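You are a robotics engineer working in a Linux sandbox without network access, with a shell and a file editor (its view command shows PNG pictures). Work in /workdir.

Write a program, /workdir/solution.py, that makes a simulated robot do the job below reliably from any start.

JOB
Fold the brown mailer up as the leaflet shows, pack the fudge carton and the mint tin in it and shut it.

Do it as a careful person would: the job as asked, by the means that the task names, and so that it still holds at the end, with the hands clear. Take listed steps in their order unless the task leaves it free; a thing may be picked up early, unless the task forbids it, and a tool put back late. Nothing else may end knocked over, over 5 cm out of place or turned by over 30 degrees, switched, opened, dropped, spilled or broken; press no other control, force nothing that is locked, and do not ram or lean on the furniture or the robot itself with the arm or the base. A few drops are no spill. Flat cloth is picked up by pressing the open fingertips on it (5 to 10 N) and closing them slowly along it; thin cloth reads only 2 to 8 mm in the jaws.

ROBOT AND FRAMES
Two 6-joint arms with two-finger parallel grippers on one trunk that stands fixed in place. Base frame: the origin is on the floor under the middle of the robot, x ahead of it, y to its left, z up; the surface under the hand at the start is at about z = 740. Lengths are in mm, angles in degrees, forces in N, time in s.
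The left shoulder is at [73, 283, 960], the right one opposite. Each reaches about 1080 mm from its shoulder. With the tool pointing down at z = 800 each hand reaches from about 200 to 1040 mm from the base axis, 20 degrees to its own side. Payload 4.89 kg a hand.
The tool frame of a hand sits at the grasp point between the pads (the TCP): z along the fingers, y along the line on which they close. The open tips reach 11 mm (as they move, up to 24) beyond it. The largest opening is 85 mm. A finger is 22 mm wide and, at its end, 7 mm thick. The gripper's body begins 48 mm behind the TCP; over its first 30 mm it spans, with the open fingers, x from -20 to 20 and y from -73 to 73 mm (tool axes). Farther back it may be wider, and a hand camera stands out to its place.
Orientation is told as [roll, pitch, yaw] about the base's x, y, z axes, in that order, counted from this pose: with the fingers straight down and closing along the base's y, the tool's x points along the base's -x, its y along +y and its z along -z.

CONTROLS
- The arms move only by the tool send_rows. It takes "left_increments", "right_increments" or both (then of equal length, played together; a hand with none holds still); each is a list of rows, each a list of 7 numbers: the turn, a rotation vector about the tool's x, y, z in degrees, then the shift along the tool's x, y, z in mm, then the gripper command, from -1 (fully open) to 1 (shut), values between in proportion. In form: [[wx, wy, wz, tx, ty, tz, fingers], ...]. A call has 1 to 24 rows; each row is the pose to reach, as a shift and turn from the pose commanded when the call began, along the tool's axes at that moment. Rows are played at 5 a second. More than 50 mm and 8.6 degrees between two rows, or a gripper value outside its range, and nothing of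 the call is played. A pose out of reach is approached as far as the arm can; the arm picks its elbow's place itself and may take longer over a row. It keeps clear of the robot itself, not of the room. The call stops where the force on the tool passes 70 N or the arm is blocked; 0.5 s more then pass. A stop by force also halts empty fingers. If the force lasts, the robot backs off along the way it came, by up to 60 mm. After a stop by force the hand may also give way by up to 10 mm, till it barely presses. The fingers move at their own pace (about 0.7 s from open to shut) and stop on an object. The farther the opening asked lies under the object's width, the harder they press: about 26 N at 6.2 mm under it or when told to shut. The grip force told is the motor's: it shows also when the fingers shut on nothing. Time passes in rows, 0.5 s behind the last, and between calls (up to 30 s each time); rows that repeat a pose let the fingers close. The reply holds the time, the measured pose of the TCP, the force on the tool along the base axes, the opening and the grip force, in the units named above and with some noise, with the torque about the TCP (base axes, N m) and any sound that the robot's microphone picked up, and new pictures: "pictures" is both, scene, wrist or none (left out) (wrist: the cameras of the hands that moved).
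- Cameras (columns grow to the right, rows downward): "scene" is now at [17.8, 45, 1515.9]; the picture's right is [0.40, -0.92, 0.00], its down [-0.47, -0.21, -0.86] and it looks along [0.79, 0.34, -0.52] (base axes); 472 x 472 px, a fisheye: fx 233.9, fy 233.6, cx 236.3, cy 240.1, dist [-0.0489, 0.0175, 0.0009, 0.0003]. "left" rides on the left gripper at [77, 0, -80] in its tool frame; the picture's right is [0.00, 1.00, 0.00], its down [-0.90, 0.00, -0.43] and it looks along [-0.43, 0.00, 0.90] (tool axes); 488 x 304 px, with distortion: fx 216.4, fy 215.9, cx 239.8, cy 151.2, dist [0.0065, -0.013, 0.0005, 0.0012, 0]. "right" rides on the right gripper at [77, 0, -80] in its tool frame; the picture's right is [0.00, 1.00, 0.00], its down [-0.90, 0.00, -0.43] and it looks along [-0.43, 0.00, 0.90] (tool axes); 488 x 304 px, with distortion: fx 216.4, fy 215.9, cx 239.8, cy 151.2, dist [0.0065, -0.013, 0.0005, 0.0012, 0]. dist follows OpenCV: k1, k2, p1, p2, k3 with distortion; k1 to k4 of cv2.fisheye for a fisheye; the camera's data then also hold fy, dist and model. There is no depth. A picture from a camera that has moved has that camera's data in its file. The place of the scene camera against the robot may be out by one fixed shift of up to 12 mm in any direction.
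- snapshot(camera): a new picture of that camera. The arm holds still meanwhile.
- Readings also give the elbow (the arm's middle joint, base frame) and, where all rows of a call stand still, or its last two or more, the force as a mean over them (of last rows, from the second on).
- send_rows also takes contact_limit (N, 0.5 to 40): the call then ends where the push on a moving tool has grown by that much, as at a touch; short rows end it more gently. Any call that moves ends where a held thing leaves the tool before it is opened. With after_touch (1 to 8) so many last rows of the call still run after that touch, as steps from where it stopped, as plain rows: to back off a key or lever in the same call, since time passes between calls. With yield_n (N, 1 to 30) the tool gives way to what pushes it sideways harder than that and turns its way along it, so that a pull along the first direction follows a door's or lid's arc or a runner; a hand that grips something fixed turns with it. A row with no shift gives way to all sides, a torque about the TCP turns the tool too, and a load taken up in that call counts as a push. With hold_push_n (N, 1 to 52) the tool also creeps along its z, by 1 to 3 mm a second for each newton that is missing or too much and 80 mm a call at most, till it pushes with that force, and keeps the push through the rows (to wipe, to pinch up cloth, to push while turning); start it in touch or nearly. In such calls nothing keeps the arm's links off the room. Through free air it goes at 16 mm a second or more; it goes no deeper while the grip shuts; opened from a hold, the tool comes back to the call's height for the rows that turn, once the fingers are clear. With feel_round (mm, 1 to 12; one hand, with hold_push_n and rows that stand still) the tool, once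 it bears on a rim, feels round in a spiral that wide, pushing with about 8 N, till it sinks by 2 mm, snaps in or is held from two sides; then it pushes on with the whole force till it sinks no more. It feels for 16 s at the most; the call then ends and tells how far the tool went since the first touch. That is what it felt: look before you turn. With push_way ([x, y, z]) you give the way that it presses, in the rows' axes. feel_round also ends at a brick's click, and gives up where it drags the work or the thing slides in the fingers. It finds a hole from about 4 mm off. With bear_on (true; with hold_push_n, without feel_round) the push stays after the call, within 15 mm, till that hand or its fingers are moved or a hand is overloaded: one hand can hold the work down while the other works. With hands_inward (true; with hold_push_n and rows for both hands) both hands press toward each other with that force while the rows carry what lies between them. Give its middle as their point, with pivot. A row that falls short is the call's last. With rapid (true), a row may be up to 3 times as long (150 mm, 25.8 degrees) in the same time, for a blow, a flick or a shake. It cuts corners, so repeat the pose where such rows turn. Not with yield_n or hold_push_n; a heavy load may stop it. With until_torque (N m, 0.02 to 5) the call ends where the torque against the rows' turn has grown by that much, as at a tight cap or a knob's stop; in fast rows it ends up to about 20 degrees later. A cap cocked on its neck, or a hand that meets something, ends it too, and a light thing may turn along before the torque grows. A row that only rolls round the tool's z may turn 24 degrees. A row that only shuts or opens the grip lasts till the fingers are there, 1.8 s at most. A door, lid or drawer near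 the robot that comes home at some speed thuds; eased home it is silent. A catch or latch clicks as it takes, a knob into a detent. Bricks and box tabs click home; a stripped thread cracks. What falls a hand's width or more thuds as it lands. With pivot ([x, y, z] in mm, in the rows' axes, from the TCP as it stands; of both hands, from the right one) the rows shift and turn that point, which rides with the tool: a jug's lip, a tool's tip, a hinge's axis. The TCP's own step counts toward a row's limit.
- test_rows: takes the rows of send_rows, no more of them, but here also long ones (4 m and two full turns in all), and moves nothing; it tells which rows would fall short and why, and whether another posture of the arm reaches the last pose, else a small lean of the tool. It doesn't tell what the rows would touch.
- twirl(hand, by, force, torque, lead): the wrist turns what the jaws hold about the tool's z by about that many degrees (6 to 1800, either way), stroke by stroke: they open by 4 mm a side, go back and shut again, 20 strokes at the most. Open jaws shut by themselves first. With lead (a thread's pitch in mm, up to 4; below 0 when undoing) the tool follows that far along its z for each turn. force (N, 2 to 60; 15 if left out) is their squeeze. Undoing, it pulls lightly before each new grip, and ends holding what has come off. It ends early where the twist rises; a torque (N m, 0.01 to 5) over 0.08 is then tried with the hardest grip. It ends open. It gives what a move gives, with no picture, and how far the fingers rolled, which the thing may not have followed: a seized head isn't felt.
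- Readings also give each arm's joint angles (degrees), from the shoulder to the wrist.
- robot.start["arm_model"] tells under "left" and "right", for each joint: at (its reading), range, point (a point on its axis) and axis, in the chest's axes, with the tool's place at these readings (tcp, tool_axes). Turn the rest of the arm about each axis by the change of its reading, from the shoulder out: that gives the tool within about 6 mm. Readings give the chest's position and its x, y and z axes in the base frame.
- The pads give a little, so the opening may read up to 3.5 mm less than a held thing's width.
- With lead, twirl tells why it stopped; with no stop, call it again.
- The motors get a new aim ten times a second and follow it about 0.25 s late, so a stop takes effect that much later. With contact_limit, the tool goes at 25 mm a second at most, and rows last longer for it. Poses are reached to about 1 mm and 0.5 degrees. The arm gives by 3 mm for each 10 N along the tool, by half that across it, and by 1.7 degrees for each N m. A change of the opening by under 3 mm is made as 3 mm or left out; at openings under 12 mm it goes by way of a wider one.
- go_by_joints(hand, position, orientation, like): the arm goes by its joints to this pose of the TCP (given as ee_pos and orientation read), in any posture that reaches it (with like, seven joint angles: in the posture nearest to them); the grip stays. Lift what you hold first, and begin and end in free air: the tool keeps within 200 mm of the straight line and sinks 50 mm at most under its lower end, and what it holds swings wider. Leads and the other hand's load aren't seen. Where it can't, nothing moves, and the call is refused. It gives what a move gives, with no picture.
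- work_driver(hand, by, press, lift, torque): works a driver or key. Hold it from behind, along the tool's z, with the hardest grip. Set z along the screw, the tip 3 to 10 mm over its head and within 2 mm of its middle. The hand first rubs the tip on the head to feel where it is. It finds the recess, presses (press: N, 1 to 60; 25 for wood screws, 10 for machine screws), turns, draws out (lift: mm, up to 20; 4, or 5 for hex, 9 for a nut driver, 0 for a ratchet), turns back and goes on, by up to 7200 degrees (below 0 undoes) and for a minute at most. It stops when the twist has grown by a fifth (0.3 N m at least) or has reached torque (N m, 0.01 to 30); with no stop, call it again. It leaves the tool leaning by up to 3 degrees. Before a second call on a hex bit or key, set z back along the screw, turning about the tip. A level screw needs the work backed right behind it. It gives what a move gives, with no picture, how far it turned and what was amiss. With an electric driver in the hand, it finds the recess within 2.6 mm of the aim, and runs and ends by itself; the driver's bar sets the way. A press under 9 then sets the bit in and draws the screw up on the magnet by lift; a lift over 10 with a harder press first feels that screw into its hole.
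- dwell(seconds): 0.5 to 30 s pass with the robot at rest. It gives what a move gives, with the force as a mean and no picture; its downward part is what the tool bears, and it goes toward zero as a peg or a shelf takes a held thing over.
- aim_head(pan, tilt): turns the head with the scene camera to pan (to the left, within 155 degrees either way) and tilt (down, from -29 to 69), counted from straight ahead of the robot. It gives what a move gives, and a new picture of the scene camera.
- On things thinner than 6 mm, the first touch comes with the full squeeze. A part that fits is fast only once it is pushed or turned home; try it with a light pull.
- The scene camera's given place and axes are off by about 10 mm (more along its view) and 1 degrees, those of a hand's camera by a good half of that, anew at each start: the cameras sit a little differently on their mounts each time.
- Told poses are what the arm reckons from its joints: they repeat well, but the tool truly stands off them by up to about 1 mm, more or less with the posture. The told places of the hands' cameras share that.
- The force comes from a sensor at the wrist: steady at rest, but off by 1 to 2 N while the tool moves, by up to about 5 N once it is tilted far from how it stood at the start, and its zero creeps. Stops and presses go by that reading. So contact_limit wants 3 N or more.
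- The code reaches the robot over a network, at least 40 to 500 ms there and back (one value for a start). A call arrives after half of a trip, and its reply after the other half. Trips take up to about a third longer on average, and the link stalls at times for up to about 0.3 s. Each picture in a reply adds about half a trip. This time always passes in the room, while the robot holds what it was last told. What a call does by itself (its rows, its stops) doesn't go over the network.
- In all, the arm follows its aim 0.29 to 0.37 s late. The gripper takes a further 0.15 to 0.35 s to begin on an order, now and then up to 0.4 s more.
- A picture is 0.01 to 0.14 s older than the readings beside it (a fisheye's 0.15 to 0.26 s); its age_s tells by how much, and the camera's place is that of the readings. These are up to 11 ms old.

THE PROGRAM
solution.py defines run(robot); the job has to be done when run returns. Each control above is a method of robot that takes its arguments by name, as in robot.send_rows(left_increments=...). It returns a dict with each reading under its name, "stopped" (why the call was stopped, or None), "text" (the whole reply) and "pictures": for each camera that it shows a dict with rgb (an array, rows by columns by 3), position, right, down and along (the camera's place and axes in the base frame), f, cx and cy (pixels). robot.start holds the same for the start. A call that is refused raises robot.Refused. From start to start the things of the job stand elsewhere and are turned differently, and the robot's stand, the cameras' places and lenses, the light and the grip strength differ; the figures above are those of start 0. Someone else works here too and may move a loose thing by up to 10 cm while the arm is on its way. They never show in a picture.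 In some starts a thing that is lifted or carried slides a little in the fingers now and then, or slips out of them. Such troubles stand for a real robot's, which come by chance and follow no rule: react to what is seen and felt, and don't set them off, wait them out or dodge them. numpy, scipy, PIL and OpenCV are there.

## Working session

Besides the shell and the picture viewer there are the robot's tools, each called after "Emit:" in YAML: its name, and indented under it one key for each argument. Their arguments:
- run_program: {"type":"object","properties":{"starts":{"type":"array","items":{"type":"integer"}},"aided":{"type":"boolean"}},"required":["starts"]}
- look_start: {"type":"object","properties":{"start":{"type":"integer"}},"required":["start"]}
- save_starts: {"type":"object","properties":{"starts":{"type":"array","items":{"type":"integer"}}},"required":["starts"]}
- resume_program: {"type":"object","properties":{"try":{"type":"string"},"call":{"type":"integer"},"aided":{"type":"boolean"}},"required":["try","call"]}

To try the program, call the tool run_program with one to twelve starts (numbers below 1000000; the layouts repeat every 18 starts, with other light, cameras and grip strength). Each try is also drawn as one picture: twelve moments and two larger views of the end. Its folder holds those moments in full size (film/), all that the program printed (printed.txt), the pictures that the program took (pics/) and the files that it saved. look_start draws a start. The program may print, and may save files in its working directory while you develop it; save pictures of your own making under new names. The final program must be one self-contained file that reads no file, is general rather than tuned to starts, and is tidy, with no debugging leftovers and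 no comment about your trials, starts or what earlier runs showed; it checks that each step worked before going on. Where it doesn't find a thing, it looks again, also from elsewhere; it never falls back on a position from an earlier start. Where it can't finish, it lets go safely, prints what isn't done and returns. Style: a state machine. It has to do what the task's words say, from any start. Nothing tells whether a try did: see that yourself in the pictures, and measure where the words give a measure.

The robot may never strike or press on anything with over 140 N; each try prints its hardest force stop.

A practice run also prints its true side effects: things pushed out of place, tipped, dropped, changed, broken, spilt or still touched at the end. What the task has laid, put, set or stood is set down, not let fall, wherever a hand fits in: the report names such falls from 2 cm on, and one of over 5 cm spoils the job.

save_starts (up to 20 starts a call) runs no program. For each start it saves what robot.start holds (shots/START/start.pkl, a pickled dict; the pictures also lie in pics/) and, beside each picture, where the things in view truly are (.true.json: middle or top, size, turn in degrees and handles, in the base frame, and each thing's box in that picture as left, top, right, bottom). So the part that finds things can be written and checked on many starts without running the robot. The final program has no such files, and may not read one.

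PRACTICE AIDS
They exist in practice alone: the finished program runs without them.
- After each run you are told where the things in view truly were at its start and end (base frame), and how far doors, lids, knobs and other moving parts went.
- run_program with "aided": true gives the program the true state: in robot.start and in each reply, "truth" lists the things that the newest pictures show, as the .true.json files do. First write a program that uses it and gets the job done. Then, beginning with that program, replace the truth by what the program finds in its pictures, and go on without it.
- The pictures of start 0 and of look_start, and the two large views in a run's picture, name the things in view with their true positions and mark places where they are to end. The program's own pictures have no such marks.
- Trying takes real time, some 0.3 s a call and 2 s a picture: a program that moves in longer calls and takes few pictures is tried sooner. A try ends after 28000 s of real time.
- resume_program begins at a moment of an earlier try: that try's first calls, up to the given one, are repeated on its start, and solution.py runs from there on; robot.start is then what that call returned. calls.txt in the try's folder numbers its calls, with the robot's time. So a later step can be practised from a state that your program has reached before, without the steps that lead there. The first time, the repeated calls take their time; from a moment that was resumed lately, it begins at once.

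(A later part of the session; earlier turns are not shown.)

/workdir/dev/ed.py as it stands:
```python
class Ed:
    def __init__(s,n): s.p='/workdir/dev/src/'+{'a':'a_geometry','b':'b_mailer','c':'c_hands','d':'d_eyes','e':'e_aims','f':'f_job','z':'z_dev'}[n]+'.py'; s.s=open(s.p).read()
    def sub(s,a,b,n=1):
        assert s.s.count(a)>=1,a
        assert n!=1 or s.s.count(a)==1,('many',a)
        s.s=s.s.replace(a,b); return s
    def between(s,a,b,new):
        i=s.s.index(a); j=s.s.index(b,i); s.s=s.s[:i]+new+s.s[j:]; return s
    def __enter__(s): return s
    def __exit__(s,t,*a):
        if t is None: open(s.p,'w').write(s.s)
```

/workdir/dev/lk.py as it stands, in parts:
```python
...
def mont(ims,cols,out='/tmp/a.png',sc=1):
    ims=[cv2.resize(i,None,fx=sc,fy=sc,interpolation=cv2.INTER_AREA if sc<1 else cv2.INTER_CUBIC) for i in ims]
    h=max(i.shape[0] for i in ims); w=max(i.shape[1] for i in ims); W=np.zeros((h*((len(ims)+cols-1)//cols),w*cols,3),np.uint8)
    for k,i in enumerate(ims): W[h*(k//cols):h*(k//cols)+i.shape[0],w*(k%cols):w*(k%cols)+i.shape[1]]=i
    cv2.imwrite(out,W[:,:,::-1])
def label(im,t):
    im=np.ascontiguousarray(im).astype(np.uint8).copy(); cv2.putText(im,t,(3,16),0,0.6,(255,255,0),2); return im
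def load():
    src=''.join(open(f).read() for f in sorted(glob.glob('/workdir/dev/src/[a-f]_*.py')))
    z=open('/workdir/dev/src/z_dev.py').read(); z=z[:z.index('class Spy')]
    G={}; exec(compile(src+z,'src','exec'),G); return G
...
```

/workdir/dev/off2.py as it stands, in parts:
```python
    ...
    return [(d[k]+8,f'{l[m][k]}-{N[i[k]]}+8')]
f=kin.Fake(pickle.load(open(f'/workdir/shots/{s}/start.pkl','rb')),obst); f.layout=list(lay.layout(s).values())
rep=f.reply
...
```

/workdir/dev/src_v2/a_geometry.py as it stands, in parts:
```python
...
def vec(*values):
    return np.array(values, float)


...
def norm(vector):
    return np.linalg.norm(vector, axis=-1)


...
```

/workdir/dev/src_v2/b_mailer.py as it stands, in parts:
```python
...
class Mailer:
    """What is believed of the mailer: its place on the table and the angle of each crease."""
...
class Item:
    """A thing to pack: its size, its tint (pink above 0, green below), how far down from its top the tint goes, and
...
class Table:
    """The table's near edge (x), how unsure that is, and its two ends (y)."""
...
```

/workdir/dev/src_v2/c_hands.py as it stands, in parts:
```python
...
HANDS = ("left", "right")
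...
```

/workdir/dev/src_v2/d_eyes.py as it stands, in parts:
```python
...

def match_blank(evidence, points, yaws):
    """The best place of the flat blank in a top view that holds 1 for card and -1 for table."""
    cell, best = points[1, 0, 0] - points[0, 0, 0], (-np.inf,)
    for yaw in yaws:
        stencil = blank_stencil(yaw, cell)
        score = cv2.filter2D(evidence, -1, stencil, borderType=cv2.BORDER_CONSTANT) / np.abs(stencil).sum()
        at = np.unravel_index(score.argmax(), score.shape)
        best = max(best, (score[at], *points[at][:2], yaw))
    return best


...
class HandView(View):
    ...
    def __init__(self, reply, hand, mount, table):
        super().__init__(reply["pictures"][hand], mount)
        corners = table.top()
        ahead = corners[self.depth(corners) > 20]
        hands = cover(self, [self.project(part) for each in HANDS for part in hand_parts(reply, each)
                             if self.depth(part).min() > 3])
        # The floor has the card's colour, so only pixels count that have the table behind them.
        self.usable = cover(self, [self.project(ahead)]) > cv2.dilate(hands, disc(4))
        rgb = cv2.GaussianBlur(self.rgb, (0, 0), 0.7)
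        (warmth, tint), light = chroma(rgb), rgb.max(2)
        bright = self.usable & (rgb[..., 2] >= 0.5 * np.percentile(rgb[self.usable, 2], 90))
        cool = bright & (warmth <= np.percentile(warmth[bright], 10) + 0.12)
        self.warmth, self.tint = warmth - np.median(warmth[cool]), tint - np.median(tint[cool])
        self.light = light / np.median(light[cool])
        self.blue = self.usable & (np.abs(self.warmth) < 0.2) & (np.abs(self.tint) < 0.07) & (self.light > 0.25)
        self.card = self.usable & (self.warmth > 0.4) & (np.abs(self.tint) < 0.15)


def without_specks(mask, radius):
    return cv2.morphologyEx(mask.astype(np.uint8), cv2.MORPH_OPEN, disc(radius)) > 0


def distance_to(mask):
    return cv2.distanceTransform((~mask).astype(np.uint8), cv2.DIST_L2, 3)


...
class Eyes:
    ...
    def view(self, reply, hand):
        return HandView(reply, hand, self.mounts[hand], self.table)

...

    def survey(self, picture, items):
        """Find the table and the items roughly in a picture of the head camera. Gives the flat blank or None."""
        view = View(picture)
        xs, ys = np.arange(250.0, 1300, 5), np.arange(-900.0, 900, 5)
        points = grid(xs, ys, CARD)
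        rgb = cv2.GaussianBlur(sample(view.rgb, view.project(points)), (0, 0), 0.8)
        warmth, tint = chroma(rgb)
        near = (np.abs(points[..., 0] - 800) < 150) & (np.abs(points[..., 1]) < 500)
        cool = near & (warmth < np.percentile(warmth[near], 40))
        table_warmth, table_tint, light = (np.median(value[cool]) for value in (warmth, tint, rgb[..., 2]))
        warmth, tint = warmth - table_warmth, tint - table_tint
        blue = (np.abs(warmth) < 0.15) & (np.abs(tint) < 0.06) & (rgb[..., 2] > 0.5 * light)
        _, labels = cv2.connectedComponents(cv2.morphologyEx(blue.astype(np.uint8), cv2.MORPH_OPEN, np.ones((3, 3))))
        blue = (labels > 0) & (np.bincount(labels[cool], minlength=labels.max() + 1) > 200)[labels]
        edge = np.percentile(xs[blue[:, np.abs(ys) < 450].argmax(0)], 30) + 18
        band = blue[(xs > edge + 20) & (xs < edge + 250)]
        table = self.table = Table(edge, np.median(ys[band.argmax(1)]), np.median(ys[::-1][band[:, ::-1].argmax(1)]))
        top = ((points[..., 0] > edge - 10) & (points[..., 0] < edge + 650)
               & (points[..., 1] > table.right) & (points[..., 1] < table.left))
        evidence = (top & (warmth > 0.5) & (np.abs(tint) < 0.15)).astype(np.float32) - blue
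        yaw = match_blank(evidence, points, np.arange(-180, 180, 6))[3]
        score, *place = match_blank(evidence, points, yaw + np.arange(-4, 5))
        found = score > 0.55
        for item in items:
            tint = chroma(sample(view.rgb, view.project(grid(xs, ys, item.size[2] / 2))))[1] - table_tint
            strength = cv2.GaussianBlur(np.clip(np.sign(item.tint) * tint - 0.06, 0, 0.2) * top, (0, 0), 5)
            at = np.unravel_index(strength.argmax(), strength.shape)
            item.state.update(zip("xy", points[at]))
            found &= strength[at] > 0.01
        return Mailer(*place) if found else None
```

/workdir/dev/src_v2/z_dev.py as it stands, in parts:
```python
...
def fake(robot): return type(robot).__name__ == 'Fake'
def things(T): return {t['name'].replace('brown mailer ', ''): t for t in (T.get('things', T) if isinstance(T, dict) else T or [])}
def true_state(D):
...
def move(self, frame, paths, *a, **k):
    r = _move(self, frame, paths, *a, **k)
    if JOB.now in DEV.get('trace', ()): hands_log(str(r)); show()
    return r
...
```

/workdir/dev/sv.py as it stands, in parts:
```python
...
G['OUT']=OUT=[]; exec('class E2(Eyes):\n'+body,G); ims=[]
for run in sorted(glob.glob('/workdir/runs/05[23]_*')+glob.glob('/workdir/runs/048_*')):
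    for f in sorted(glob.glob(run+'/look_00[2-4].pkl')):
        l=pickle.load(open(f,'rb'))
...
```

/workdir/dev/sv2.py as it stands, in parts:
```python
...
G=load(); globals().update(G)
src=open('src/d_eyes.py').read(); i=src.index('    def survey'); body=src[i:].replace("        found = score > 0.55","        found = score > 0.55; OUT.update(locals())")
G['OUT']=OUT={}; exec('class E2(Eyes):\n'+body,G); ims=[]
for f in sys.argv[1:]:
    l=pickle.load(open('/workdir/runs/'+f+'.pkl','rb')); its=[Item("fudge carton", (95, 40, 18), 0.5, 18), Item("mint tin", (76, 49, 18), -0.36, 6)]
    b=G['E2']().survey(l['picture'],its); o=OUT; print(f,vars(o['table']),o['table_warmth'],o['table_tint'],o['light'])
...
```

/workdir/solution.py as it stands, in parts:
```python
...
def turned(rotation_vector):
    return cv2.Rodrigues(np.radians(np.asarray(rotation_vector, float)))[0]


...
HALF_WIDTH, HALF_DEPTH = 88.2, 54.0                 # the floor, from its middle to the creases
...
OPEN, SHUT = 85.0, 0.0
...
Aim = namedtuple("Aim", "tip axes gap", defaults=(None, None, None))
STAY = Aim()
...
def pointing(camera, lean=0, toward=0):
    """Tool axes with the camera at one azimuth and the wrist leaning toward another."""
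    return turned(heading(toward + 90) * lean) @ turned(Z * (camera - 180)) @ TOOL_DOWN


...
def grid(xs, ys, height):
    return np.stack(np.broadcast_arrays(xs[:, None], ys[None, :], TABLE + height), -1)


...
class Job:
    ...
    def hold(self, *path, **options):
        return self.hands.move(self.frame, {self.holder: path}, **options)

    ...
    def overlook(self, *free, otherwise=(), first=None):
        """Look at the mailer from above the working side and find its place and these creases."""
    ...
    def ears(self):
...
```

View /tmp/a.png

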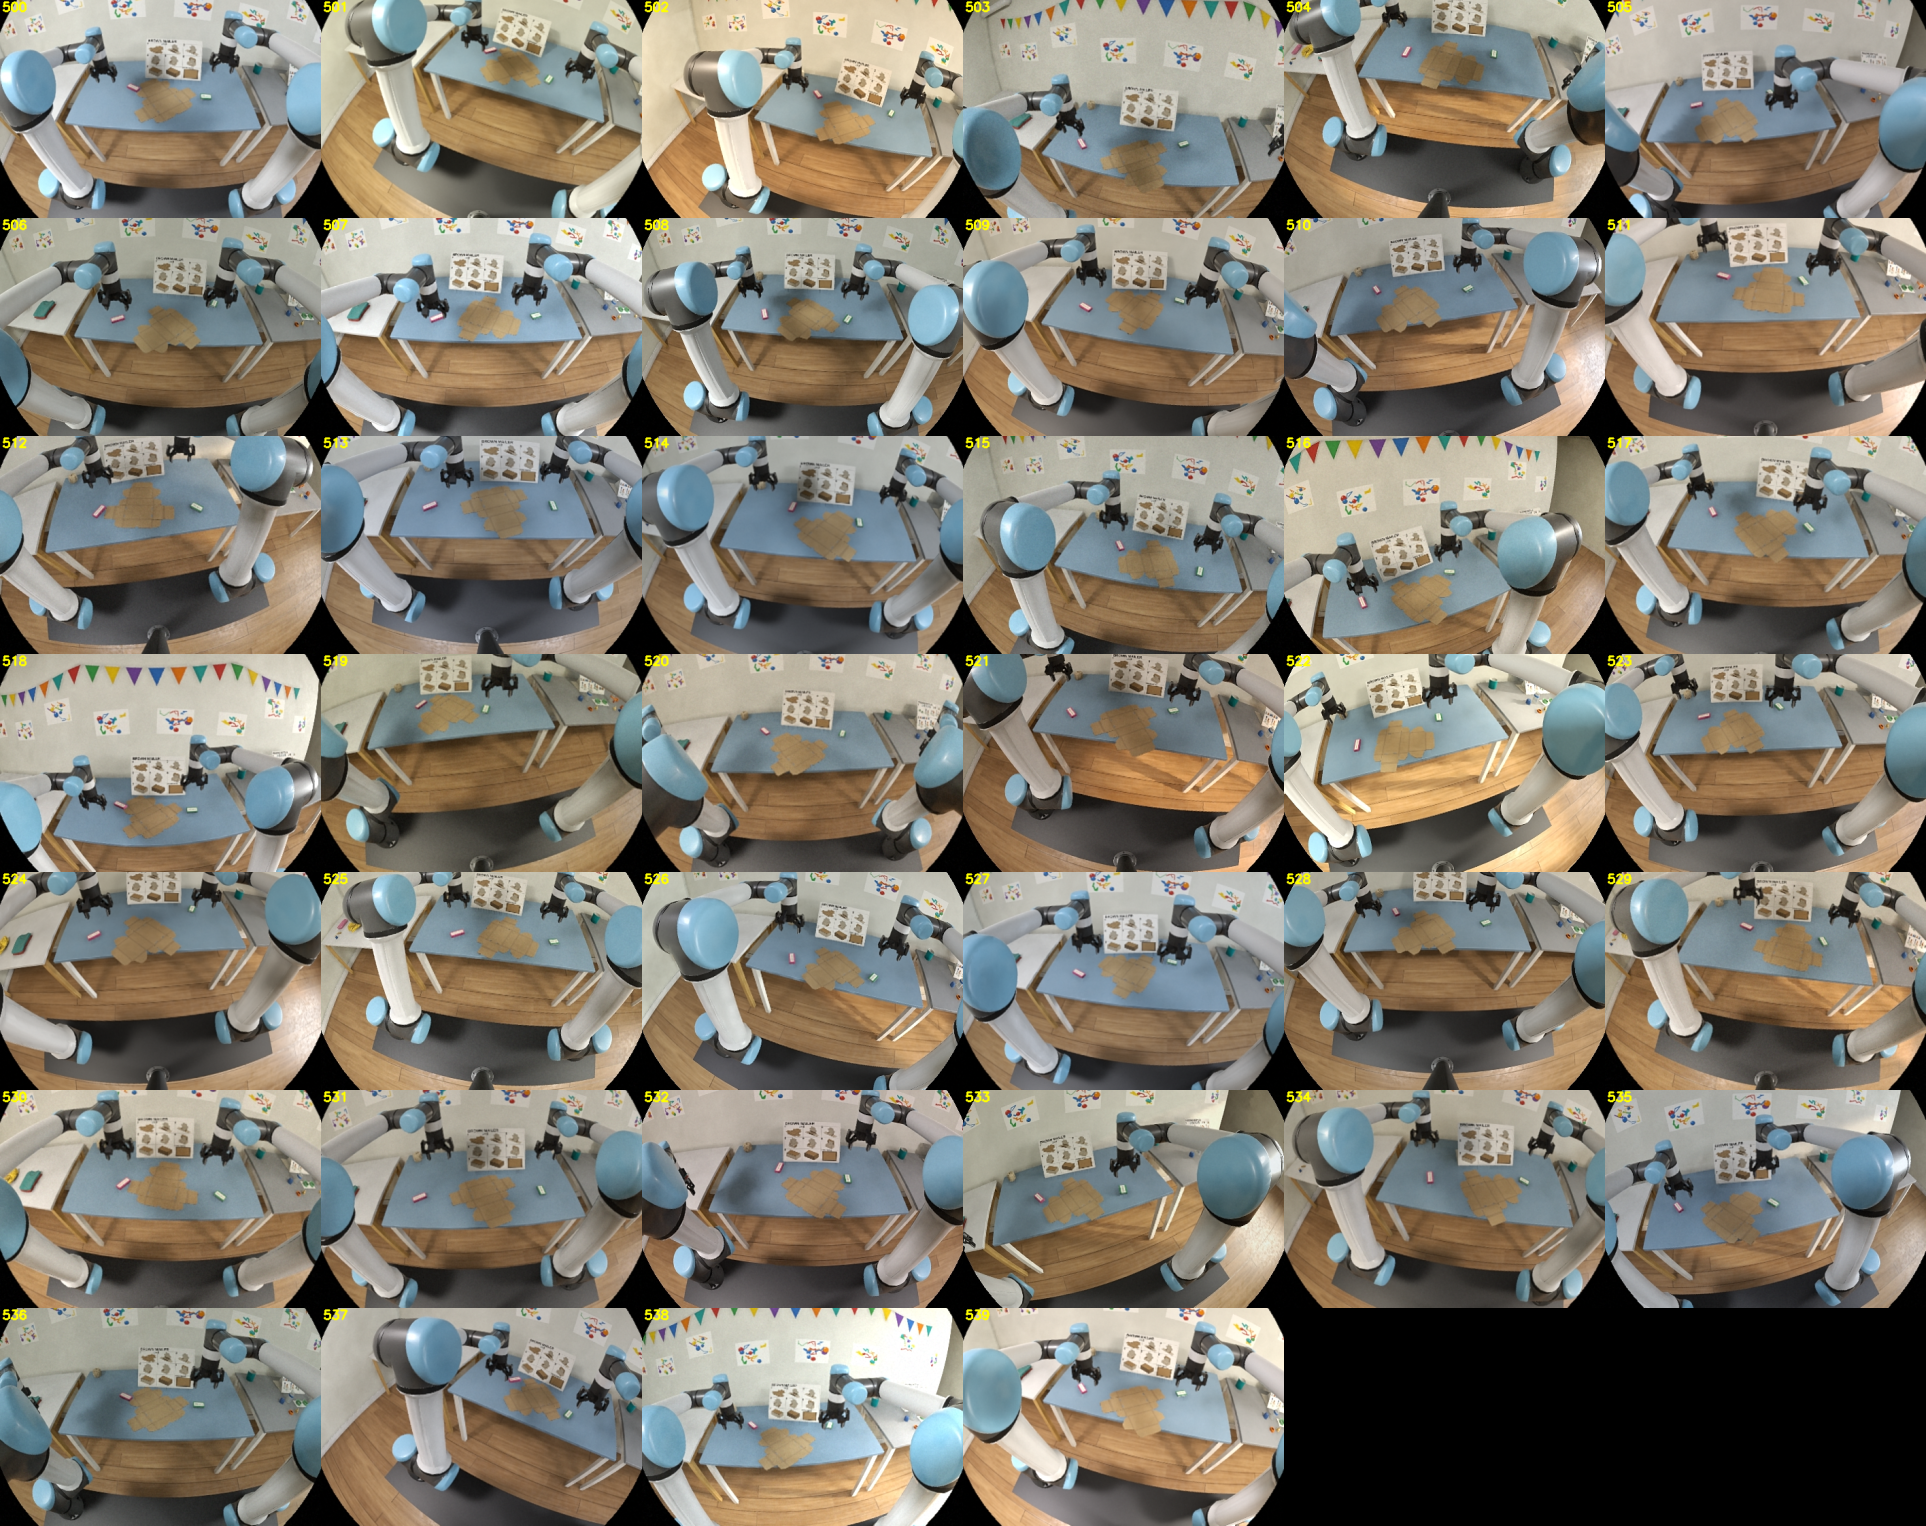

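```bash
cd /workdir/dev; cat > sv3.py <<'E'
from lk import *; import sys,json,os
G=load(); globals().update(G)
src=open('src/d_eyes.py').read(); i=src.index('    def survey'); body=src[i:].replace("        return Mailer(*place)","        OUT.update(locals())\n        return Mailer(*place)").replace("            found &= strength[at] > 0.01","            found &= strength[at] > 0.01; OUT[item.name[0]]=(strength[at],points[at][:2])")
G['OUT']=OUT={}; exec('class E2(Eyes):\n'+body,G); ims=[]
cases=[]
for s in list(range(18))+list(range(500,540)):
    st=pickle.load(open(f'/workdir/shots/{s}/start.pkl','rb')); tr={t['name']:t for t in json.load(open(f'/workdir/shots/{s}/pics/000_scene.true.json'))['things']}
    cases.append((s,'shot',st['pictures']['scene'],tr))
for run in sorted(glob.glob('/workdir/runs/05[2-9]_*')+glob.glob('/workdir/runs/048_*')):
    for f in sorted(glob.glob(run+'/look_00[2-4].pkl')):
        l=pickle.load(open(f,'rb'))
        if l['kind']=='survey': cases.append((int(run.split('start')[1]),f[-7:-4],l['picture'],l['truth']))
cases.sort(key=lambda c:(c[0]%18,c[0]))
show=[int(a) for a in sys.argv[1:]]
for s,k,pic,tr in cases:
    if show and s not in show: continue
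    its=[Item("fudge carton", (95, 40, 18), 0.5, 18), Item("mint tin", (76, 49, 18), -0.36, 6)]
    b=G['E2']().survey(pic,its); o=OUT; t=o['table']
    err=lambda n,p:int(norm(vec(*p[:2])-tr[n]['centre'][:2])) if n in tr else -1
    print('%2d %3d %4s %d e%4d r%5d l%4d s%.2f %3d f%.3f %3d m%.3f %3d'%(s%18,s,k,bool(b),t.edge,t.right,t.left,o['score'],err('brown mailer',o['place']),o['f'][0],err('fudge carton',o['f'][1]),o['m'][0],err('mint tin',o['m'][1])))
    if show:
        fl=lambda a:np.ascontiguousarray(a[::-1,::-1])
        g=lambda a,lo,hi:cv2.applyColorMap((np.clip((fl(a)-lo)/(hi-lo),0,1)*255).astype(np.uint8),cv2.COLORMAP_TURBO)[...,::-1]
        ims+=[label(fl(o['rgb']),str(s)),g(o['warmth'],-.2,.8),g(o['evidence'],-1,1)]
if show: mont(ims,6,sc=.8)
E
cat > /tmp/e.py <<'E'
from ed import Ed
with Ed('d') as e:
    e.sub('''def distance_to(mask):''','''def patches_in(mask, region):
    """The joined patches of a mask that reach well into a region."""
    count, labels = cv2.connectedComponents(without_specks(mask, 2).astype(np.uint8))
    return (labels > 0) & (np.bincount(labels[region], minlength=count) > 200)[labels]


def distance_to(mask):''')
    e.between('''        blue = (np.abs(warmth) < 0.15) & (np.abs(tint) < 0.06)''','''        top = ((points''','''        blue = patches_in((np.abs(warmth) < 0.3) & (np.abs(tint) < 0.07) & (rgb[..., 2] > 0.4 * light), near)
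        edge = np.percentile(xs[blue[:, np.abs(ys) < 450].argmax(0)], 30) + 14
        rows = (xs > edge + 20) & (xs < edge + 300)
        band = patches_in(blue[rows], np.broadcast_to(np.abs(ys) < 500, blue[rows].shape))
        table = self.table = Table(edge, np.median(ys[band.argmax(1)]), np.median(ys[::-1][band[:, ::-1].argmax(1)]))
''')
E
python3 sv3.py > /tmp/old.txt; PYTHONPATH=. python3 /tmp/e.py; python3 sv3.py > /tmp/new.txt; paste <(cut -c1-41 /tmp/old.txt) <(cut -c12- /tmp/new.txt)
```

```text
 0   0 shot 1 e 523 r -625 l 630 s0.82   	 1 e 514 r -630 l 895 s0.83   1 f0.071  21 m0.034 935
 0  18  002 1 e 533 r -655 l 650 s0.85  2	 1 e 524 r -665 l 655 s0.89  25 f0.089   3 m0.030  23
 0 504 shot 1 e 528 r -605 l 655 s0.83  1	 1 e 519 r -615 l 665 s0.87  14 f0.086  11 m0.039  24
 0 522 shot 1 e 528 r -630 l 635 s0.83   	 1 e 519 r -640 l 640 s0.85   5 f0.079  18 m0.039   3
 1   1 shot 1 e 578 r -535 l 720 s0.81   	 1 e 569 r -545 l 730 s0.80   5 f0.088  16 m0.040  18
 1 505 shot 0 e 568 r -550 l 740 s0.83   	 0 e 559 r -555 l 750 s0.86   3 f0.097  16 m0.002  37
 1 523 shot 1 e 583 r -520 l 780 s0.83  3	 1 e 574 r -525 l 785 s0.86  39 f0.104  31 m0.044  53
 2   2 shot 1 e 563 r -615 l 640 s0.74   	 1 e 554 r -625 l 650 s0.75  16 f0.086  17 m0.031  23
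 2  20  002 1 e 583 r -605 l 640 s0.73  1	 1 e 574 r -610 l 650 s0.74  14 f0.094   2 m0.031  16
 2 506 shot 1 e 563 r -635 l 620 s0.73   	 1 e 554 r -640 l 625 s0.74  15 f0.086  31 m0.026   6
 2 524 shot 1 e 568 r -625 l 670 s0.77  2	 1 e 559 r -635 l 675 s0.81  18 f0.099  12 m0.032   5
 3   3 shot 1 e 588 r -710 l 580 s0.87  2	 1 e 579 r -720 l 585 s0.91  20 f0.088  13 m0.036  20
 3   3  002 1 e 583 r -700 l 580 s0.87  1	 1 e 574 r -710 l 590 s0.90  19 f0.094   8 m0.027  11
 3 507 shot 1 e 558 r -670 l 610 s0.87  2	 1 e 549 r -680 l 615 s0.88  21 f0.082  26 m0.029  28
 3 525 shot 1 e 563 r -670 l 575 s0.86   	 1 e 554 r -680 l 580 s0.83   6 f0.089  25 m0.028  18
 4   4 shot 1 e 623 r -630 l 635 s0.82   	 1 e 619 r -640 l 645 s0.83   6 f0.067  29 m0.035   3
 4   4  002 1 e 623 r -620 l 640 s0.80  1	 1 e 614 r -630 l 645 s0.82  10 f0.067  32 m0.030   6
 4 508 shot 1 e 618 r -640 l 610 s0.81  1	 1 e 609 r -645 l 620 s0.83  15 f0.069  38 m0.040  15
 4 526 shot 1 e 608 r -620 l 625 s0.80  1	 1 e 599 r -630 l 630 s0.80  18 f0.078  38 m0.036  25
 5   5 shot 1 e 523 r -570 l 685 s0.83   	 1 e 519 r -580 l 690 s0.86   2 f0.077  26 m0.028  20
 5   5  002 1 e 513 r -565 l 680 s0.80   	 1 e 504 r -575 l 685 s0.81  13 f0.080  38 m0.025  42
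 5 509 shot 1 e 523 r -590 l 690 s0.86   	 1 e 514 r -600 l 700 s0.92  13 f0.080  16 m0.029   9
 5 527 shot 1 e 523 r -595 l 685 s0.86   	 1 e 514 r -605 l 690 s0.88   2 f0.077  23 m0.026   9
 6   6 shot 1 e 563 r -600 l 675 s0.78  1	 1 e 554 r -610 l 680 s0.80  15 f0.080  45 m0.028  13
 6   6  002 1 e 558 r -595 l 675 s0.78  1	 1 e 549 r -600 l 680 s0.79  17 f0.079  49 m0.032  23
 6 510 shot 1 e 593 r -600 l 685 s0.77  1	 1 e 584 r -605 l 695 s0.80  14 f0.088  20 m0.032  22
 6 528 shot 1 e 578 r -570 l 690 s0.79  1	 1 e 569 r -575 l 700 s0.80  14 f0.081  12 m0.037  14
 7   7 shot 1 e 468 r -595 l 695 s0.89   	 1 e 459 r -600 l 700 s0.92   8 f0.078  17 m0.043  14
 7  25  002 1 e 468 r -570 l 675 s0.87  1	 1 e 461 r -575 l 680 s0.85  11 f0.079  34 m0.038  32
 7 511 shot 1 e 473 r -600 l 710 s0.87   	 1 e 464 r -610 l 720 s0.92   8 f0.092   9 m0.038  15
 7 529 shot 1 e 458 r -575 l 680 s0.88  1	 1 e 454 r -585 l 690 s0.88  13 f0.078  32 m0.039  21
 8   8 shot 1 e 438 r -650 l 660 s0.85  2	 1 e 429 r -660 l 665 s0.89  25 f0.094  19 m0.037   8
 8  26  002 1 e 443 r -645 l 660 s0.87  2	 1 e 434 r -650 l 665 s0.91  25 f0.087  12 m0.042  14
 8 512 shot 1 e 433 r -635 l 630 s0.88  1	 1 e 424 r -640 l 635 s0.90  15 f0.085  12 m0.033  11
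 8 530 shot 1 e 423 r -620 l 645 s0.87   	 1 e 419 r -625 l 650 s0.87  11 f0.081  16 m0.034  22
 9   9 shot 1 e 433 r -680 l 605 s0.85  1	 1 e 424 r -690 l 610 s0.91  18 f0.091   2 m0.046  26
 9 513 shot 1 e 418 r -715 l 565 s0.87  1	 1 e 409 r -725 l 570 s0.86  19 f0.083  35 m0.042  10
 9 531 shot 1 e 413 r -685 l 580 s0.84  1	 1 e 404 r -690 l 585 s0.82  18 f0.079  29 m0.037  28
10  10 shot 1 e 473 r -680 l 600 s0.84   	 1 e 464 r -685 l 605 s0.85   5 f0.075  28 m0.037  18
10  28  002 0 e 483 r   55 l 587 s0.17  1	 1 e 469 r -690 l 595 s0.87   0 f0.078  24 m0.035  15
10  28  003 0 e 473 r   70 l 595 s0.16  2	 1 e 459 r -680 l 600 s0.87  11 f0.078  28 m0.038  22
10  28  004 1 e 483 r -650 l 580 s0.79   	 1 e 469 r -690 l 585 s0.87   5 f0.081  21 m0.032   4
10 514 shot 1 e 473 r -670 l 590 s0.84   	 1 e 464 r -680 l 595 s0.84   5 f0.076  33 m0.029  23
10 532 shot 1 e 488 r -670 l 615 s0.85  2	 1 e 479 r -680 l 625 s0.88  25 f0.081  30 m0.047  30
11  11 shot 1 e 588 r -660 l 660 s0.84  3	 1 e 584 r -670 l 670 s0.90  35 f0.091  15 m0.034  31
11  29  002 1 e 583 r -645 l 665 s0.87  2	 1 e 574 r -650 l 675 s0.92  25 f0.081  10 m0.040  29
11 515 shot 1 e 568 r -660 l 620 s0.87  1	 1 e 559 r -670 l 625 s0.89  15 f0.078  34 m0.044   6
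11 533 shot 1 e 568 r -635 l 645 s0.88   	 1 e 559 r -640 l 655 s0.91   7 f0.086  26 m0.044   5
12  12 shot 1 e 443 r -755 l 535 s0.84  3	 1 e 434 r -765 l 540 s0.86  30 f0.067  58 m0.018  36
12  30  002 1 e 478 r -715 l 545 s0.83  1	 1 e 469 r -725 l 550 s0.84   7 f0.065  17 m0.022  15
12 516 shot 1 e 473 r -740 l 525 s0.84   	 1 e 469 r -760 l 530 s0.85  10 f0.072  29 m0.025   6
12 534 shot 1 e 458 r -745 l 530 s0.84  1	 1 e 454 r -755 l 535 s0.85  21 f0.072  41 m0.025  31
13  13 shot 1 e 473 r -610 l 655 s0.83  1	 1 e 464 r -615 l 895 s0.84  19 f0.076  25 m0.042  34
13  31  002 1 e 488 r -635 l 625 s0.82  1	 1 e 479 r -640 l 630 s0.84  10 f0.074  31 m0.038   8
13 517 shot 1 e 493 r -620 l 695 s0.83  4	 1 e 484 r -630 l 700 s0.88  41 f0.079  28 m0.041  45
13 535 shot 1 e 493 r -645 l 640 s0.83  2	 1 e 484 r -655 l 645 s0.88  22 f0.081  18 m0.040  15
14  14 shot 1 e 548 r -600 l 695 s0.86  3	 1 e 539 r -610 l 700 s0.90  37 f0.093  28 m0.046  21
14  32  002 1 e 533 r -600 l 705 s0.86  2	 1 e 524 r -605 l 710 s0.90  22 f0.085  10 m0.032   7
14 500 shot 1 e 508 r -615 l 655 s0.85  2	 1 e 499 r -625 l 665 s0.87  17 f0.081  45 m0.039  27
14 518 shot 1 e 518 r -585 l 665 s0.84   	 1 e 509 r -590 l 675 s0.84   8 f0.082  45 m0.026  16
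14 536 shot 1 e 518 r -600 l 685 s0.86   	 1 e 509 r -610 l 695 s0.90   6 f0.084  21 m0.046  15
15  15 shot 1 e 598 r -555 l 705 s0.85  3	 1 e 589 r -560 l 715 s0.86  37 f0.092  44 m0.036  38
15  33  002 1 e 628 r -585 l 680 s0.84   	 1 e 619 r -595 l 690 s0.88  11 f0.094  10 m0.033  11
15 501 shot 1 e 638 r -595 l 735 s0.82  4	 1 e 629 r -600 l 745 s0.88  45 f0.091  43 m0.038  33
15 519 shot 1 e 618 r -595 l 720 s0.85  1	 1 e 609 r -600 l 725 s0.91  17 f0.096  18 m0.035   8
15 537 shot 1 e 613 r -595 l 675 s0.84  1	 1 e 604 r -605 l 680 s0.88   8 f0.106  21 m0.033  14
16  16 shot 1 e 633 r -645 l 640 s0.83  2	 1 e 624 r -655 l 645 s0.88  21 f0.091  13 m0.028  25
16  34  002 1 e 603 r -610 l 665 s0.82  2	 1 e 594 r -620 l 670 s0.85  24 f0.087  39 m0.035  24
16 502 shot 1 e 648 r -670 l 630 s0.84  3	 1 e 639 r -675 l 635 s0.89  37 f0.086  21 m0.033  53
16 520 shot 1 e 603 r -640 l 600 s0.78  2	 1 e 594 r -650 l 605 s0.76  32 f0.077  70 m0.025  31
16 538 shot 1 e 663 r -650 l 655 s0.82  6	 1 e 654 r -665 l 665 s0.88  56 f0.098  41 m0.021  72
17  17 shot 1 e 508 r -540 l 695 s0.73  2	 1 e 499 r -550 l 702 s0.73  26 f0.074  59 m0.023  32
17  35  002 1 e 525 r -545 l 725 s0.76  1	 1 e 519 r -555 l 730 s0.79  14 f0.079  32 m0.027  12
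17 503 shot 1 e 503 r -570 l 715 s0.79  1	 1 e 499 r -575 l 720 s0.81  22 f0.078  48 m0.037  36
17 521 shot 1 e 533 r -550 l 755 s0.79  1	 1 e 524 r -555 l 765 s0.84  19 f0.087  14 m0.036   5
17 539 shot 1 e 523 r -520 l 760 s0.78  1	 1 e 514 r -525 l 765 s0.80  14 f0.073  10 m0.019  21
```

```bash
cd /workdir/dev; cat > /tmp/e.py <<'E'
from ed import Ed
with Ed('d') as e:
    e.between('def patches_in','def distance_to','')
    e.between('''        blue = patches_in(''','''        top = ((points''','''        blue = without_specks((np.abs(warmth) < 0.28) & (np.abs(tint) < 0.07) & (rgb[..., 2] > 0.4 * light), 2)
        count, labels = cv2.connectedComponents(blue.astype(np.uint8))
        blue &= (np.bincount(labels[near], minlength=count) > 200)[labels]
        edge = np.percentile(xs[blue[:, np.abs(ys) < 450].argmax(0)], 30) + 22
        band = blue[(xs > edge + 20) & (xs < edge + 300)]
        ends = [side * (400 + 5 * np.median(band[:, ys * side > 400][:, ::side].argmin(1))) for side in (-1, 1)]
        table = self.table = Table(edge, ends[0] + 8, ends[1] - 8)
''')
E
PYTHONPATH=. python3 /tmp/e.py; python3 sv3.py > /tmp/new.txt; paste <(cut -c1-32 /tmp/old.txt) <(cut -c12- /tmp/new.txt) | awk '{print}' | cut -c1-95 > /tmp/cmp.txt; python3 - <<'E'
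import re
o=[re.findall(r'-?\d+\.?\d*',l) for l in open('/tmp/old.txt')]; n=[re.findall(r'-?\d+\.?\d*',l) for l in open('/tmp/new.txt')]
c=open('/tmp/cmp.txt').read().splitlines()
for a,b,l in zip(o,n,c):
    a=[float(x) for x in a[-10:]]; b=[float(x) for x in b[-10:]]
    if abs(a[1]-b[1])>6 or abs(a[2]-b[2])>15 or abs(a[3]-b[3])>15 or not b[0] or b[7]>80 or b[9]>80: print(l)
print(len(n))
E
```

```text
 1 505 shot 0 e 568 r -550 l 740	 0 e 567 r -547 l 742 s0.85   3 f0.097  16 m0.002  37
10  28  002 0 e 483 r   55 l 587	 1 e 477 r -682 l 587 s0.86   0 f0.078  24 m0.035  15
10  28  003 0 e 473 r   70 l 595	 1 e 467 r -672 l 587 s0.86  11 f0.078  28 m0.038  22
10  28  004 1 e 483 r -650 l 580	 1 e 477 r -684 l 577 s0.86   5 f0.081  21 m0.032   4
17 503 shot 1 e 503 r -570 l 715	 1 e 507 r -567 l 529 s0.80  22 f0.078  48 m0.037  36
17 539 shot 1 e 523 r -520 l 760	 1 e 524 r -517 l 504 s0.78  14 f0.053  24 m0.019  21
76
```

```bash
cd /workdir/dev; cat > hv.py <<'E'
from lk import *; import sys,json
G=load(); globals().update(G)
res=[]
for s in list(range(18))+list(range(500,540)):
    st=pickle.load(open(f'/workdir/shots/{s}/start.pkl','rb'))
    e=Eyes(); its=[Item("fudge carton", (95, 40, 18), 0.5, 18), Item("mint tin", (76, 49, 18), -0.36, 6)]; e.survey(st['pictures']['scene'],its)
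    for h in HANDS:
        v=e.view(st,h)
        if v.usable.sum()<3000: continue
        mid=v.usable&(v.warmth>0.2)&(v.warmth<0.4)
        mid=without_specks(mid,3)
        res.append((mid.sum()/v.usable.sum(),s,h,v))
res.sort(key=lambda r:-r[0]); ims=[]
print([(round(r[0],2),r[1],r[2][0]) for r in res[:20]])
for f,s,h,v in res[:8]:
    ims+=[label(v.rgb,f'{s}{h[0]}'),(np.dstack([v.card,v.usable&~v.card&~v.blue,v.blue])*200).astype(np.uint8)]
mont(ims,4,sc=.8)
E
python3 hv.py
```

```text
[(np.float64(0.07), 520, 'l'), (np.float64(0.05), 517, 'r'), (np.float64(0.05), 516, 'r'), (np.float64(0.05), 534, 'r'), (np.float64(0.05), 15, 'l'), (np.float64(0.05), 535, 'r'), (np.float64(0.04), 516, 'l'), (np.float64(0.04), 4, 'l'), (np.float64(0.04), 502, 'r'), (np.float64(0.04), 1, 'l'), (np.float64(0.04), 538, 'r'), (np.float64(0.04), 11, 'r'), (np.float64(0.04), 16, 'r'), (np.float64(0.04), 12, 'l'), (np.float64(0.04), 528, 'r'), (np.float64(0.04), 3, 'l'), (np.float64(0.04), 7, 'r'), (np.float64(0.04), 13, 'r'), (np.float64(0.03), 527, 'l'), (np.float64(0.03), 532, 'r')]
```

View /tmp/a.png

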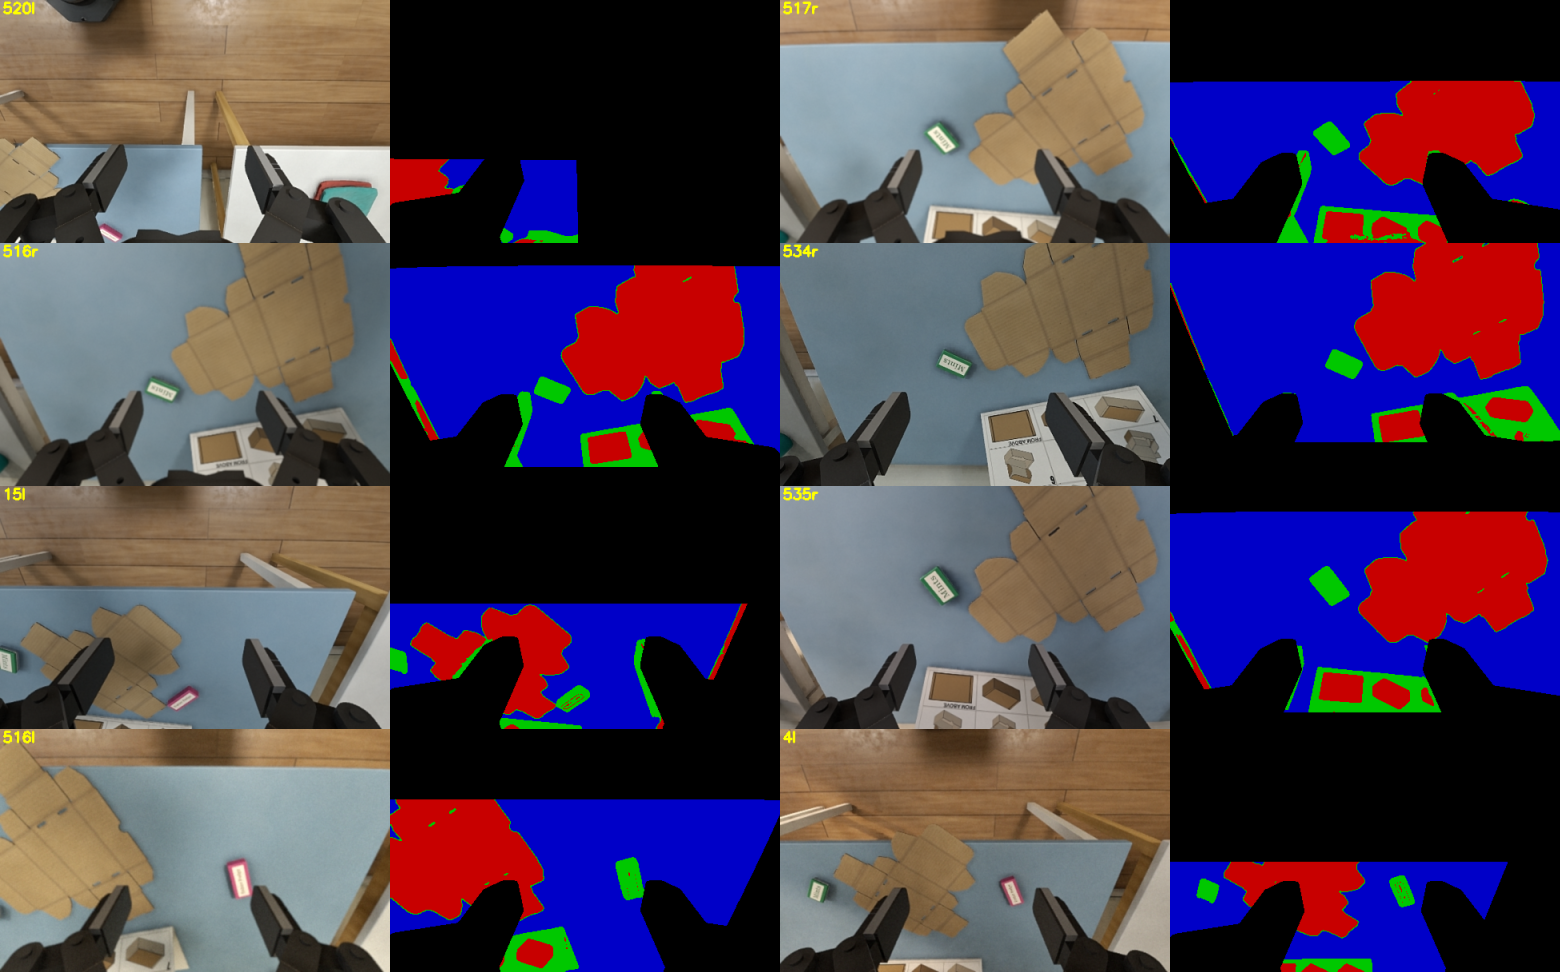

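```bash
cd /workdir/dev; cat > /tmp/e.py <<'E'
from ed import Ed
with Ed('f') as e:
    e.between('# How an item is packed','\n\ndef hand_of','''# How an item is packed: the size across which it is gripped, the y of the box toward which it slides if it is
# in the way, and the y behind which all of it has to end.
Berth = namedtuple("Berth", "item across slide_to front")
FLAP_SLOT = -48.0                                   # the box stays empty in front of this y
''')
    e.sub('''[Berth(self.carton, 1, 0, 36, 5), Berth(self.tin, 0, -19, -16, -48)]''','''[Berth(self.carton, 1, 41, 5), Berth(self.tin, 0, -16, FLAP_SLOT)]
        self.room = HALF_DEPTH                      # the y up to which the box is still empty''')
    e.sub('''        item, across, y, *_ = self.to_pack[0]
''','''        item, across, *_ = self.to_pack[0]
''')
    e.sub('''        axes = pointing(0 if across else -90)
''','''        axes, y = pointing(0 if across else -90), min(0, (FLAP_SLOT + self.room) / 2 + 1)
''')
    e.sub('''        self.to_pack.pop(0)
''','''        self.to_pack, self.room = self.to_pack[1:], outline[:, 1].min()
''')
    e.sub('self.box.state.update(back=74, lid=-5)','self.box.state.update(back=78, lid=-5)')
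    e.sub('''        self.overlook("back", "lid", *ears, otherwise=[dict.fromkeys(missed, 0) for missed in (ears[:1], ears[1:], ears)])
''','''        unfolded = [dict.fromkeys(missed, 0) for missed in (ears[:1], ears[1:], ears)]
        self.overlook("back", "lid", *ears, otherwise=unfolded)
''')
    e.sub('''        self.hands.move(self.frame, {self.holder: [tipped], self.worker: [Aim((270, 8, 80), pointing(180, 45, 0), SHUT)]})
''','''        beside = Aim((270, 8, 80), pointing(180, 45, 0), SHUT)
        self.hands.move(self.frame, {self.holder: [tipped], self.worker: [beside]})
''')
    e.sub('''        behind = [Aim((-180, 70, 150), pointing(135), SHUT), Aim((0, 100, 110), turned(Y * -20) @ pointing(102, 14, 90))]
        self.hold(*behind, Aim((0, 85, 48)), STAY, step=30)
''','''        behind = Aim((0, 100, 110), turned(Y * -20) @ pointing(102, 14, 90))
        self.hold(Aim((-180, 70, 150), pointing(135), SHUT), behind, Aim((0, 85, 48)), STAY, step=30)
''')
with Ed('d') as e:
    e.sub('''        points = grid(*(item.state[key] + np.arange(-300.0, 300, 2) for key in "xy"), item.foot + item.size[2] - item.band / 2)
''','''        height = item.foot + item.size[2] - item.band / 2
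        points = grid(*(item.state[key] + np.arange(-300.0, 300, 2) for key in "xy"), height)
''')
E
PYTHONPATH=. python3 /tmp/e.py; ./bd final; awk 'length>120{print FILENAME": "FNR": "length}' ../solution.py; wc ../solution.py; grep -n "DEV\|print(" ../solution.py; python3 -m pyflakes ../solution.py 2>&1 | head; python3 - <<'E'
import ast,re
s=open('/workdir/solution.py').read(); t=ast.parse(s)
names=[n.name for n in ast.walk(t) if isinstance(n,(ast.FunctionDef,ast.ClassDef))]
for n in t.body:
    if isinstance(n,ast.Assign):
        for x in ast.walk(n.targets[0]):
            if isinstance(x,ast.Name): names.append(x.id)
print([n for n in names if len(re.findall(r'\b'+n+r'\b',s))<2])
E
cat src/z_dev.py | head -80
```

```text
 1502  8873 73482 ../solution.py
867:            print("Not done: the step '%s' and those after it (%s)." % (state, trouble))
1498:            print("The hands could not be drawn back (%s)." % trouble)
python3.13: No module named pyflakes
['__getitem__', '__setitem__']


# ======================================================================================== DEV OVERLAY
import pickle, base64, time, traceback
np.set_printoptions(precision=1, suppress=True, linewidth=200)
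DEV = dict(truth=True, stop=None, resume=None, log=False, edges={})
#CONFIG
TRUE_NAMES = {'front wall': 'front', 'back wall': 'back', 'lid': 'lid', 'tuck flap': 'flap'}
for _w, _s in (('right', 1), ('left', -1)):
    for _a, _b in (('front ear', 'front ear'), ('back ear', 'back ear'), ('outer wall', 'outer'), ('wall top', 'ridge'), ('inner wall', 'inner'), ('lid wing', 'wing')):
        TRUE_NAMES[_w + ' ' + _a] = (_b, _s)
def short(k): return k[:2] if isinstance(k, str) else 'RL'[k[1] < 0] + ''.join(w[0] for w in k[0].split()).upper()
def fake(robot): return type(robot).__name__ == 'Fake'
def things(T): return {t['name'].replace('brown mailer ', ''): t for t in (T.get('things', T) if isinstance(T, dict) else T or [])}
def true_state(D):
    S = {TRUE_NAMES[n]: t['now'] for n, t in D.items() if n in TRUE_NAMES and 'now' in t}
    m = D.get('brown mailer')
    if m:
        yaw = m['yaw']; A = []
        if m['tilt'] < 3:
            for n, v in (('tuck flap', None), ('back wall', None), ('front wall', None)):
                if n in D and 'axis' in D[n]:
                    A.append(wrap(np.degrees(np.arctan2(D[n]['axis'][1], D[n]['axis'][0])) - yaw, 180))
        S.update(x=m['centre'][0], y=m['centre'][1], yaw=yaw + (np.clip(np.mean(A), -.5, .5) if A else 0))
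    return S
class Spy:
    def __init__(s, robot): s.r = robot; s.n = 0; s.start = robot.start; s.Refused = robot.Refused; s.last = robot.start
    def __getattr__(s, name):
        f = getattr(s.r, name)
        def g(**k):
            r = f(**k); s.n += 1; s.last = r
            ex = [l[:25] + l[62:150] if 'reach' in l else l[:90] for l in r['text'].split('\n') if l.startswith('heard') or 'short' in l or 'reach' in l]
            st = r.get('stopped')
            ex = [l for l in ex if 'click, click' not in l]
            if ex or st and 'left the tool' not in st and 'as was asked' not in st: print('   [%d]' % s.n, (st or '')[:110], *ex)
            elif st and 'left the tool' in st and JOB.loaded: print('   [%d] LOST at' % s.n, JOB.frame.from_base(r[JOB.worker + '_ee_pos']))
            return r
        return g
JOB = None
def truth_now():
    if fake(JOB.robot.r): return {}
    return things(JOB.robot.snapshot(camera='scene').get('truth'))
def show(tag='', D=None):
    if fake(JOB.robot.r): return
    D = truth_now() if D is None else D; S = true_state(D); o = []
    if 'x' in S and JOB.box: o.append('d%s %.1f t%d' % (JOB.frame.from_base((S['x'], S['y'], 740))[:2], wrap(S['yaw'] - JOB.box['yaw']), D['brown mailer']['tilt']))
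    o += ['%s=%.0f' % (short(k), v) for k, v in S.items() if k not in PLACE and abs(v) > 3.5 and not (abs(v - 90) < 2.5 and JOB.box and JOB.box[k] in (88, 90, 92) and 'inner wall' in str(JOB.done))]
    for it in (JOB.carton, JOB.tin):
        t = D.get(it.name)
        if t and JOB.box and norm(vec(*t['centre']) - JOB.frame.origin) < 120: o.append('%s%s %.0f' % (it.name[0], JOB.box.frame().from_base(t['centre']), wrap(t['yaw'] - JOB.box['yaw'], 180)))
    print('  T[%d] %s' % (JOB.robot.n, tag), *o)
def hands_log(tag=''):
    H = JOB.hands; f = JOB.frame if JOB.box else ROOM
    if not fake(JOB.robot.r): print('  H[%d] %s' % (JOB.robot.n, tag), *['%s%s e%s F%s g%.1f' % (h[0].upper(), H.aim(h, f, True).tip, H.aim(h, f, True).tip - H.aim(h, f).tip, H.force(h, f), H.opening(h)) for h in HANDS if H.aim(h, f).tip[2] < 200])
RECORDS = []; LOG = open("fits.txt", "w")
def record(kind, views, **k):
    if fake(JOB.robot.r): return
    RECORDS.append(0); D = {}
    for v in views: D.update(things(getattr(v, 'truth', None)))
    pickle.dump(dict(kind=kind, n=JOB.robot.n, state=JOB.now, side=JOB.side, replies=[v.dev for v in views], truth=D, **k), open('look_%03d.pkl' % JOB.robot.n, 'wb'))
    return D
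class DevView: pass
RealEyes = Eyes
class Eyes(RealEyes):
    def view(self, reply, hand):
        v = DevView() if DEV['truth'] or fake(JOB.robot.r) else RealEyes.view(self, reply, hand)
        v.truth = reply.get('truth'); v.dev = ({k: x for k, x in reply.items() if k not in ('text', 'truth')}, hand)
        return v
    def survey(self, picture, items):
        if fake(JOB.robot.r): D = things(JOB.robot.r.layout)
        else:
            D = things(JOB.robot.last.get('truth')); pickle.dump(dict(kind='survey', picture=picture, truth=D), open('look_%03d.pkl' % JOB.robot.n, 'wb'))
        if not DEV['truth'] and not fake(JOB.robot.r):
            box = RealEyes.survey(self, picture, items); S = true_state(D)
            if box and 'x' in S: print('  survey', box.place() - vec(S['x'], S['y'], box['yaw'] + wrap(S['yaw'] - box['yaw'])), vec(*vars(self.table).values()))
            return box
        S = true_state(D)
        if fake(JOB.robot.r): self.table = Table(JOB.robot.r.edge, -600, 600)
        else: RealEyes.survey(self, picture, items)
        for it in items: t = D[it.name]; it.state.update(x=t['centre'][0], y=t['centre'][1], yaw=t['yaw'])
```

```bash
cd /workdir/dev; rm -rf src_v3; cp -r src src_v3; cp ../solution.py final_v3.py
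```

```text
(no output)
```

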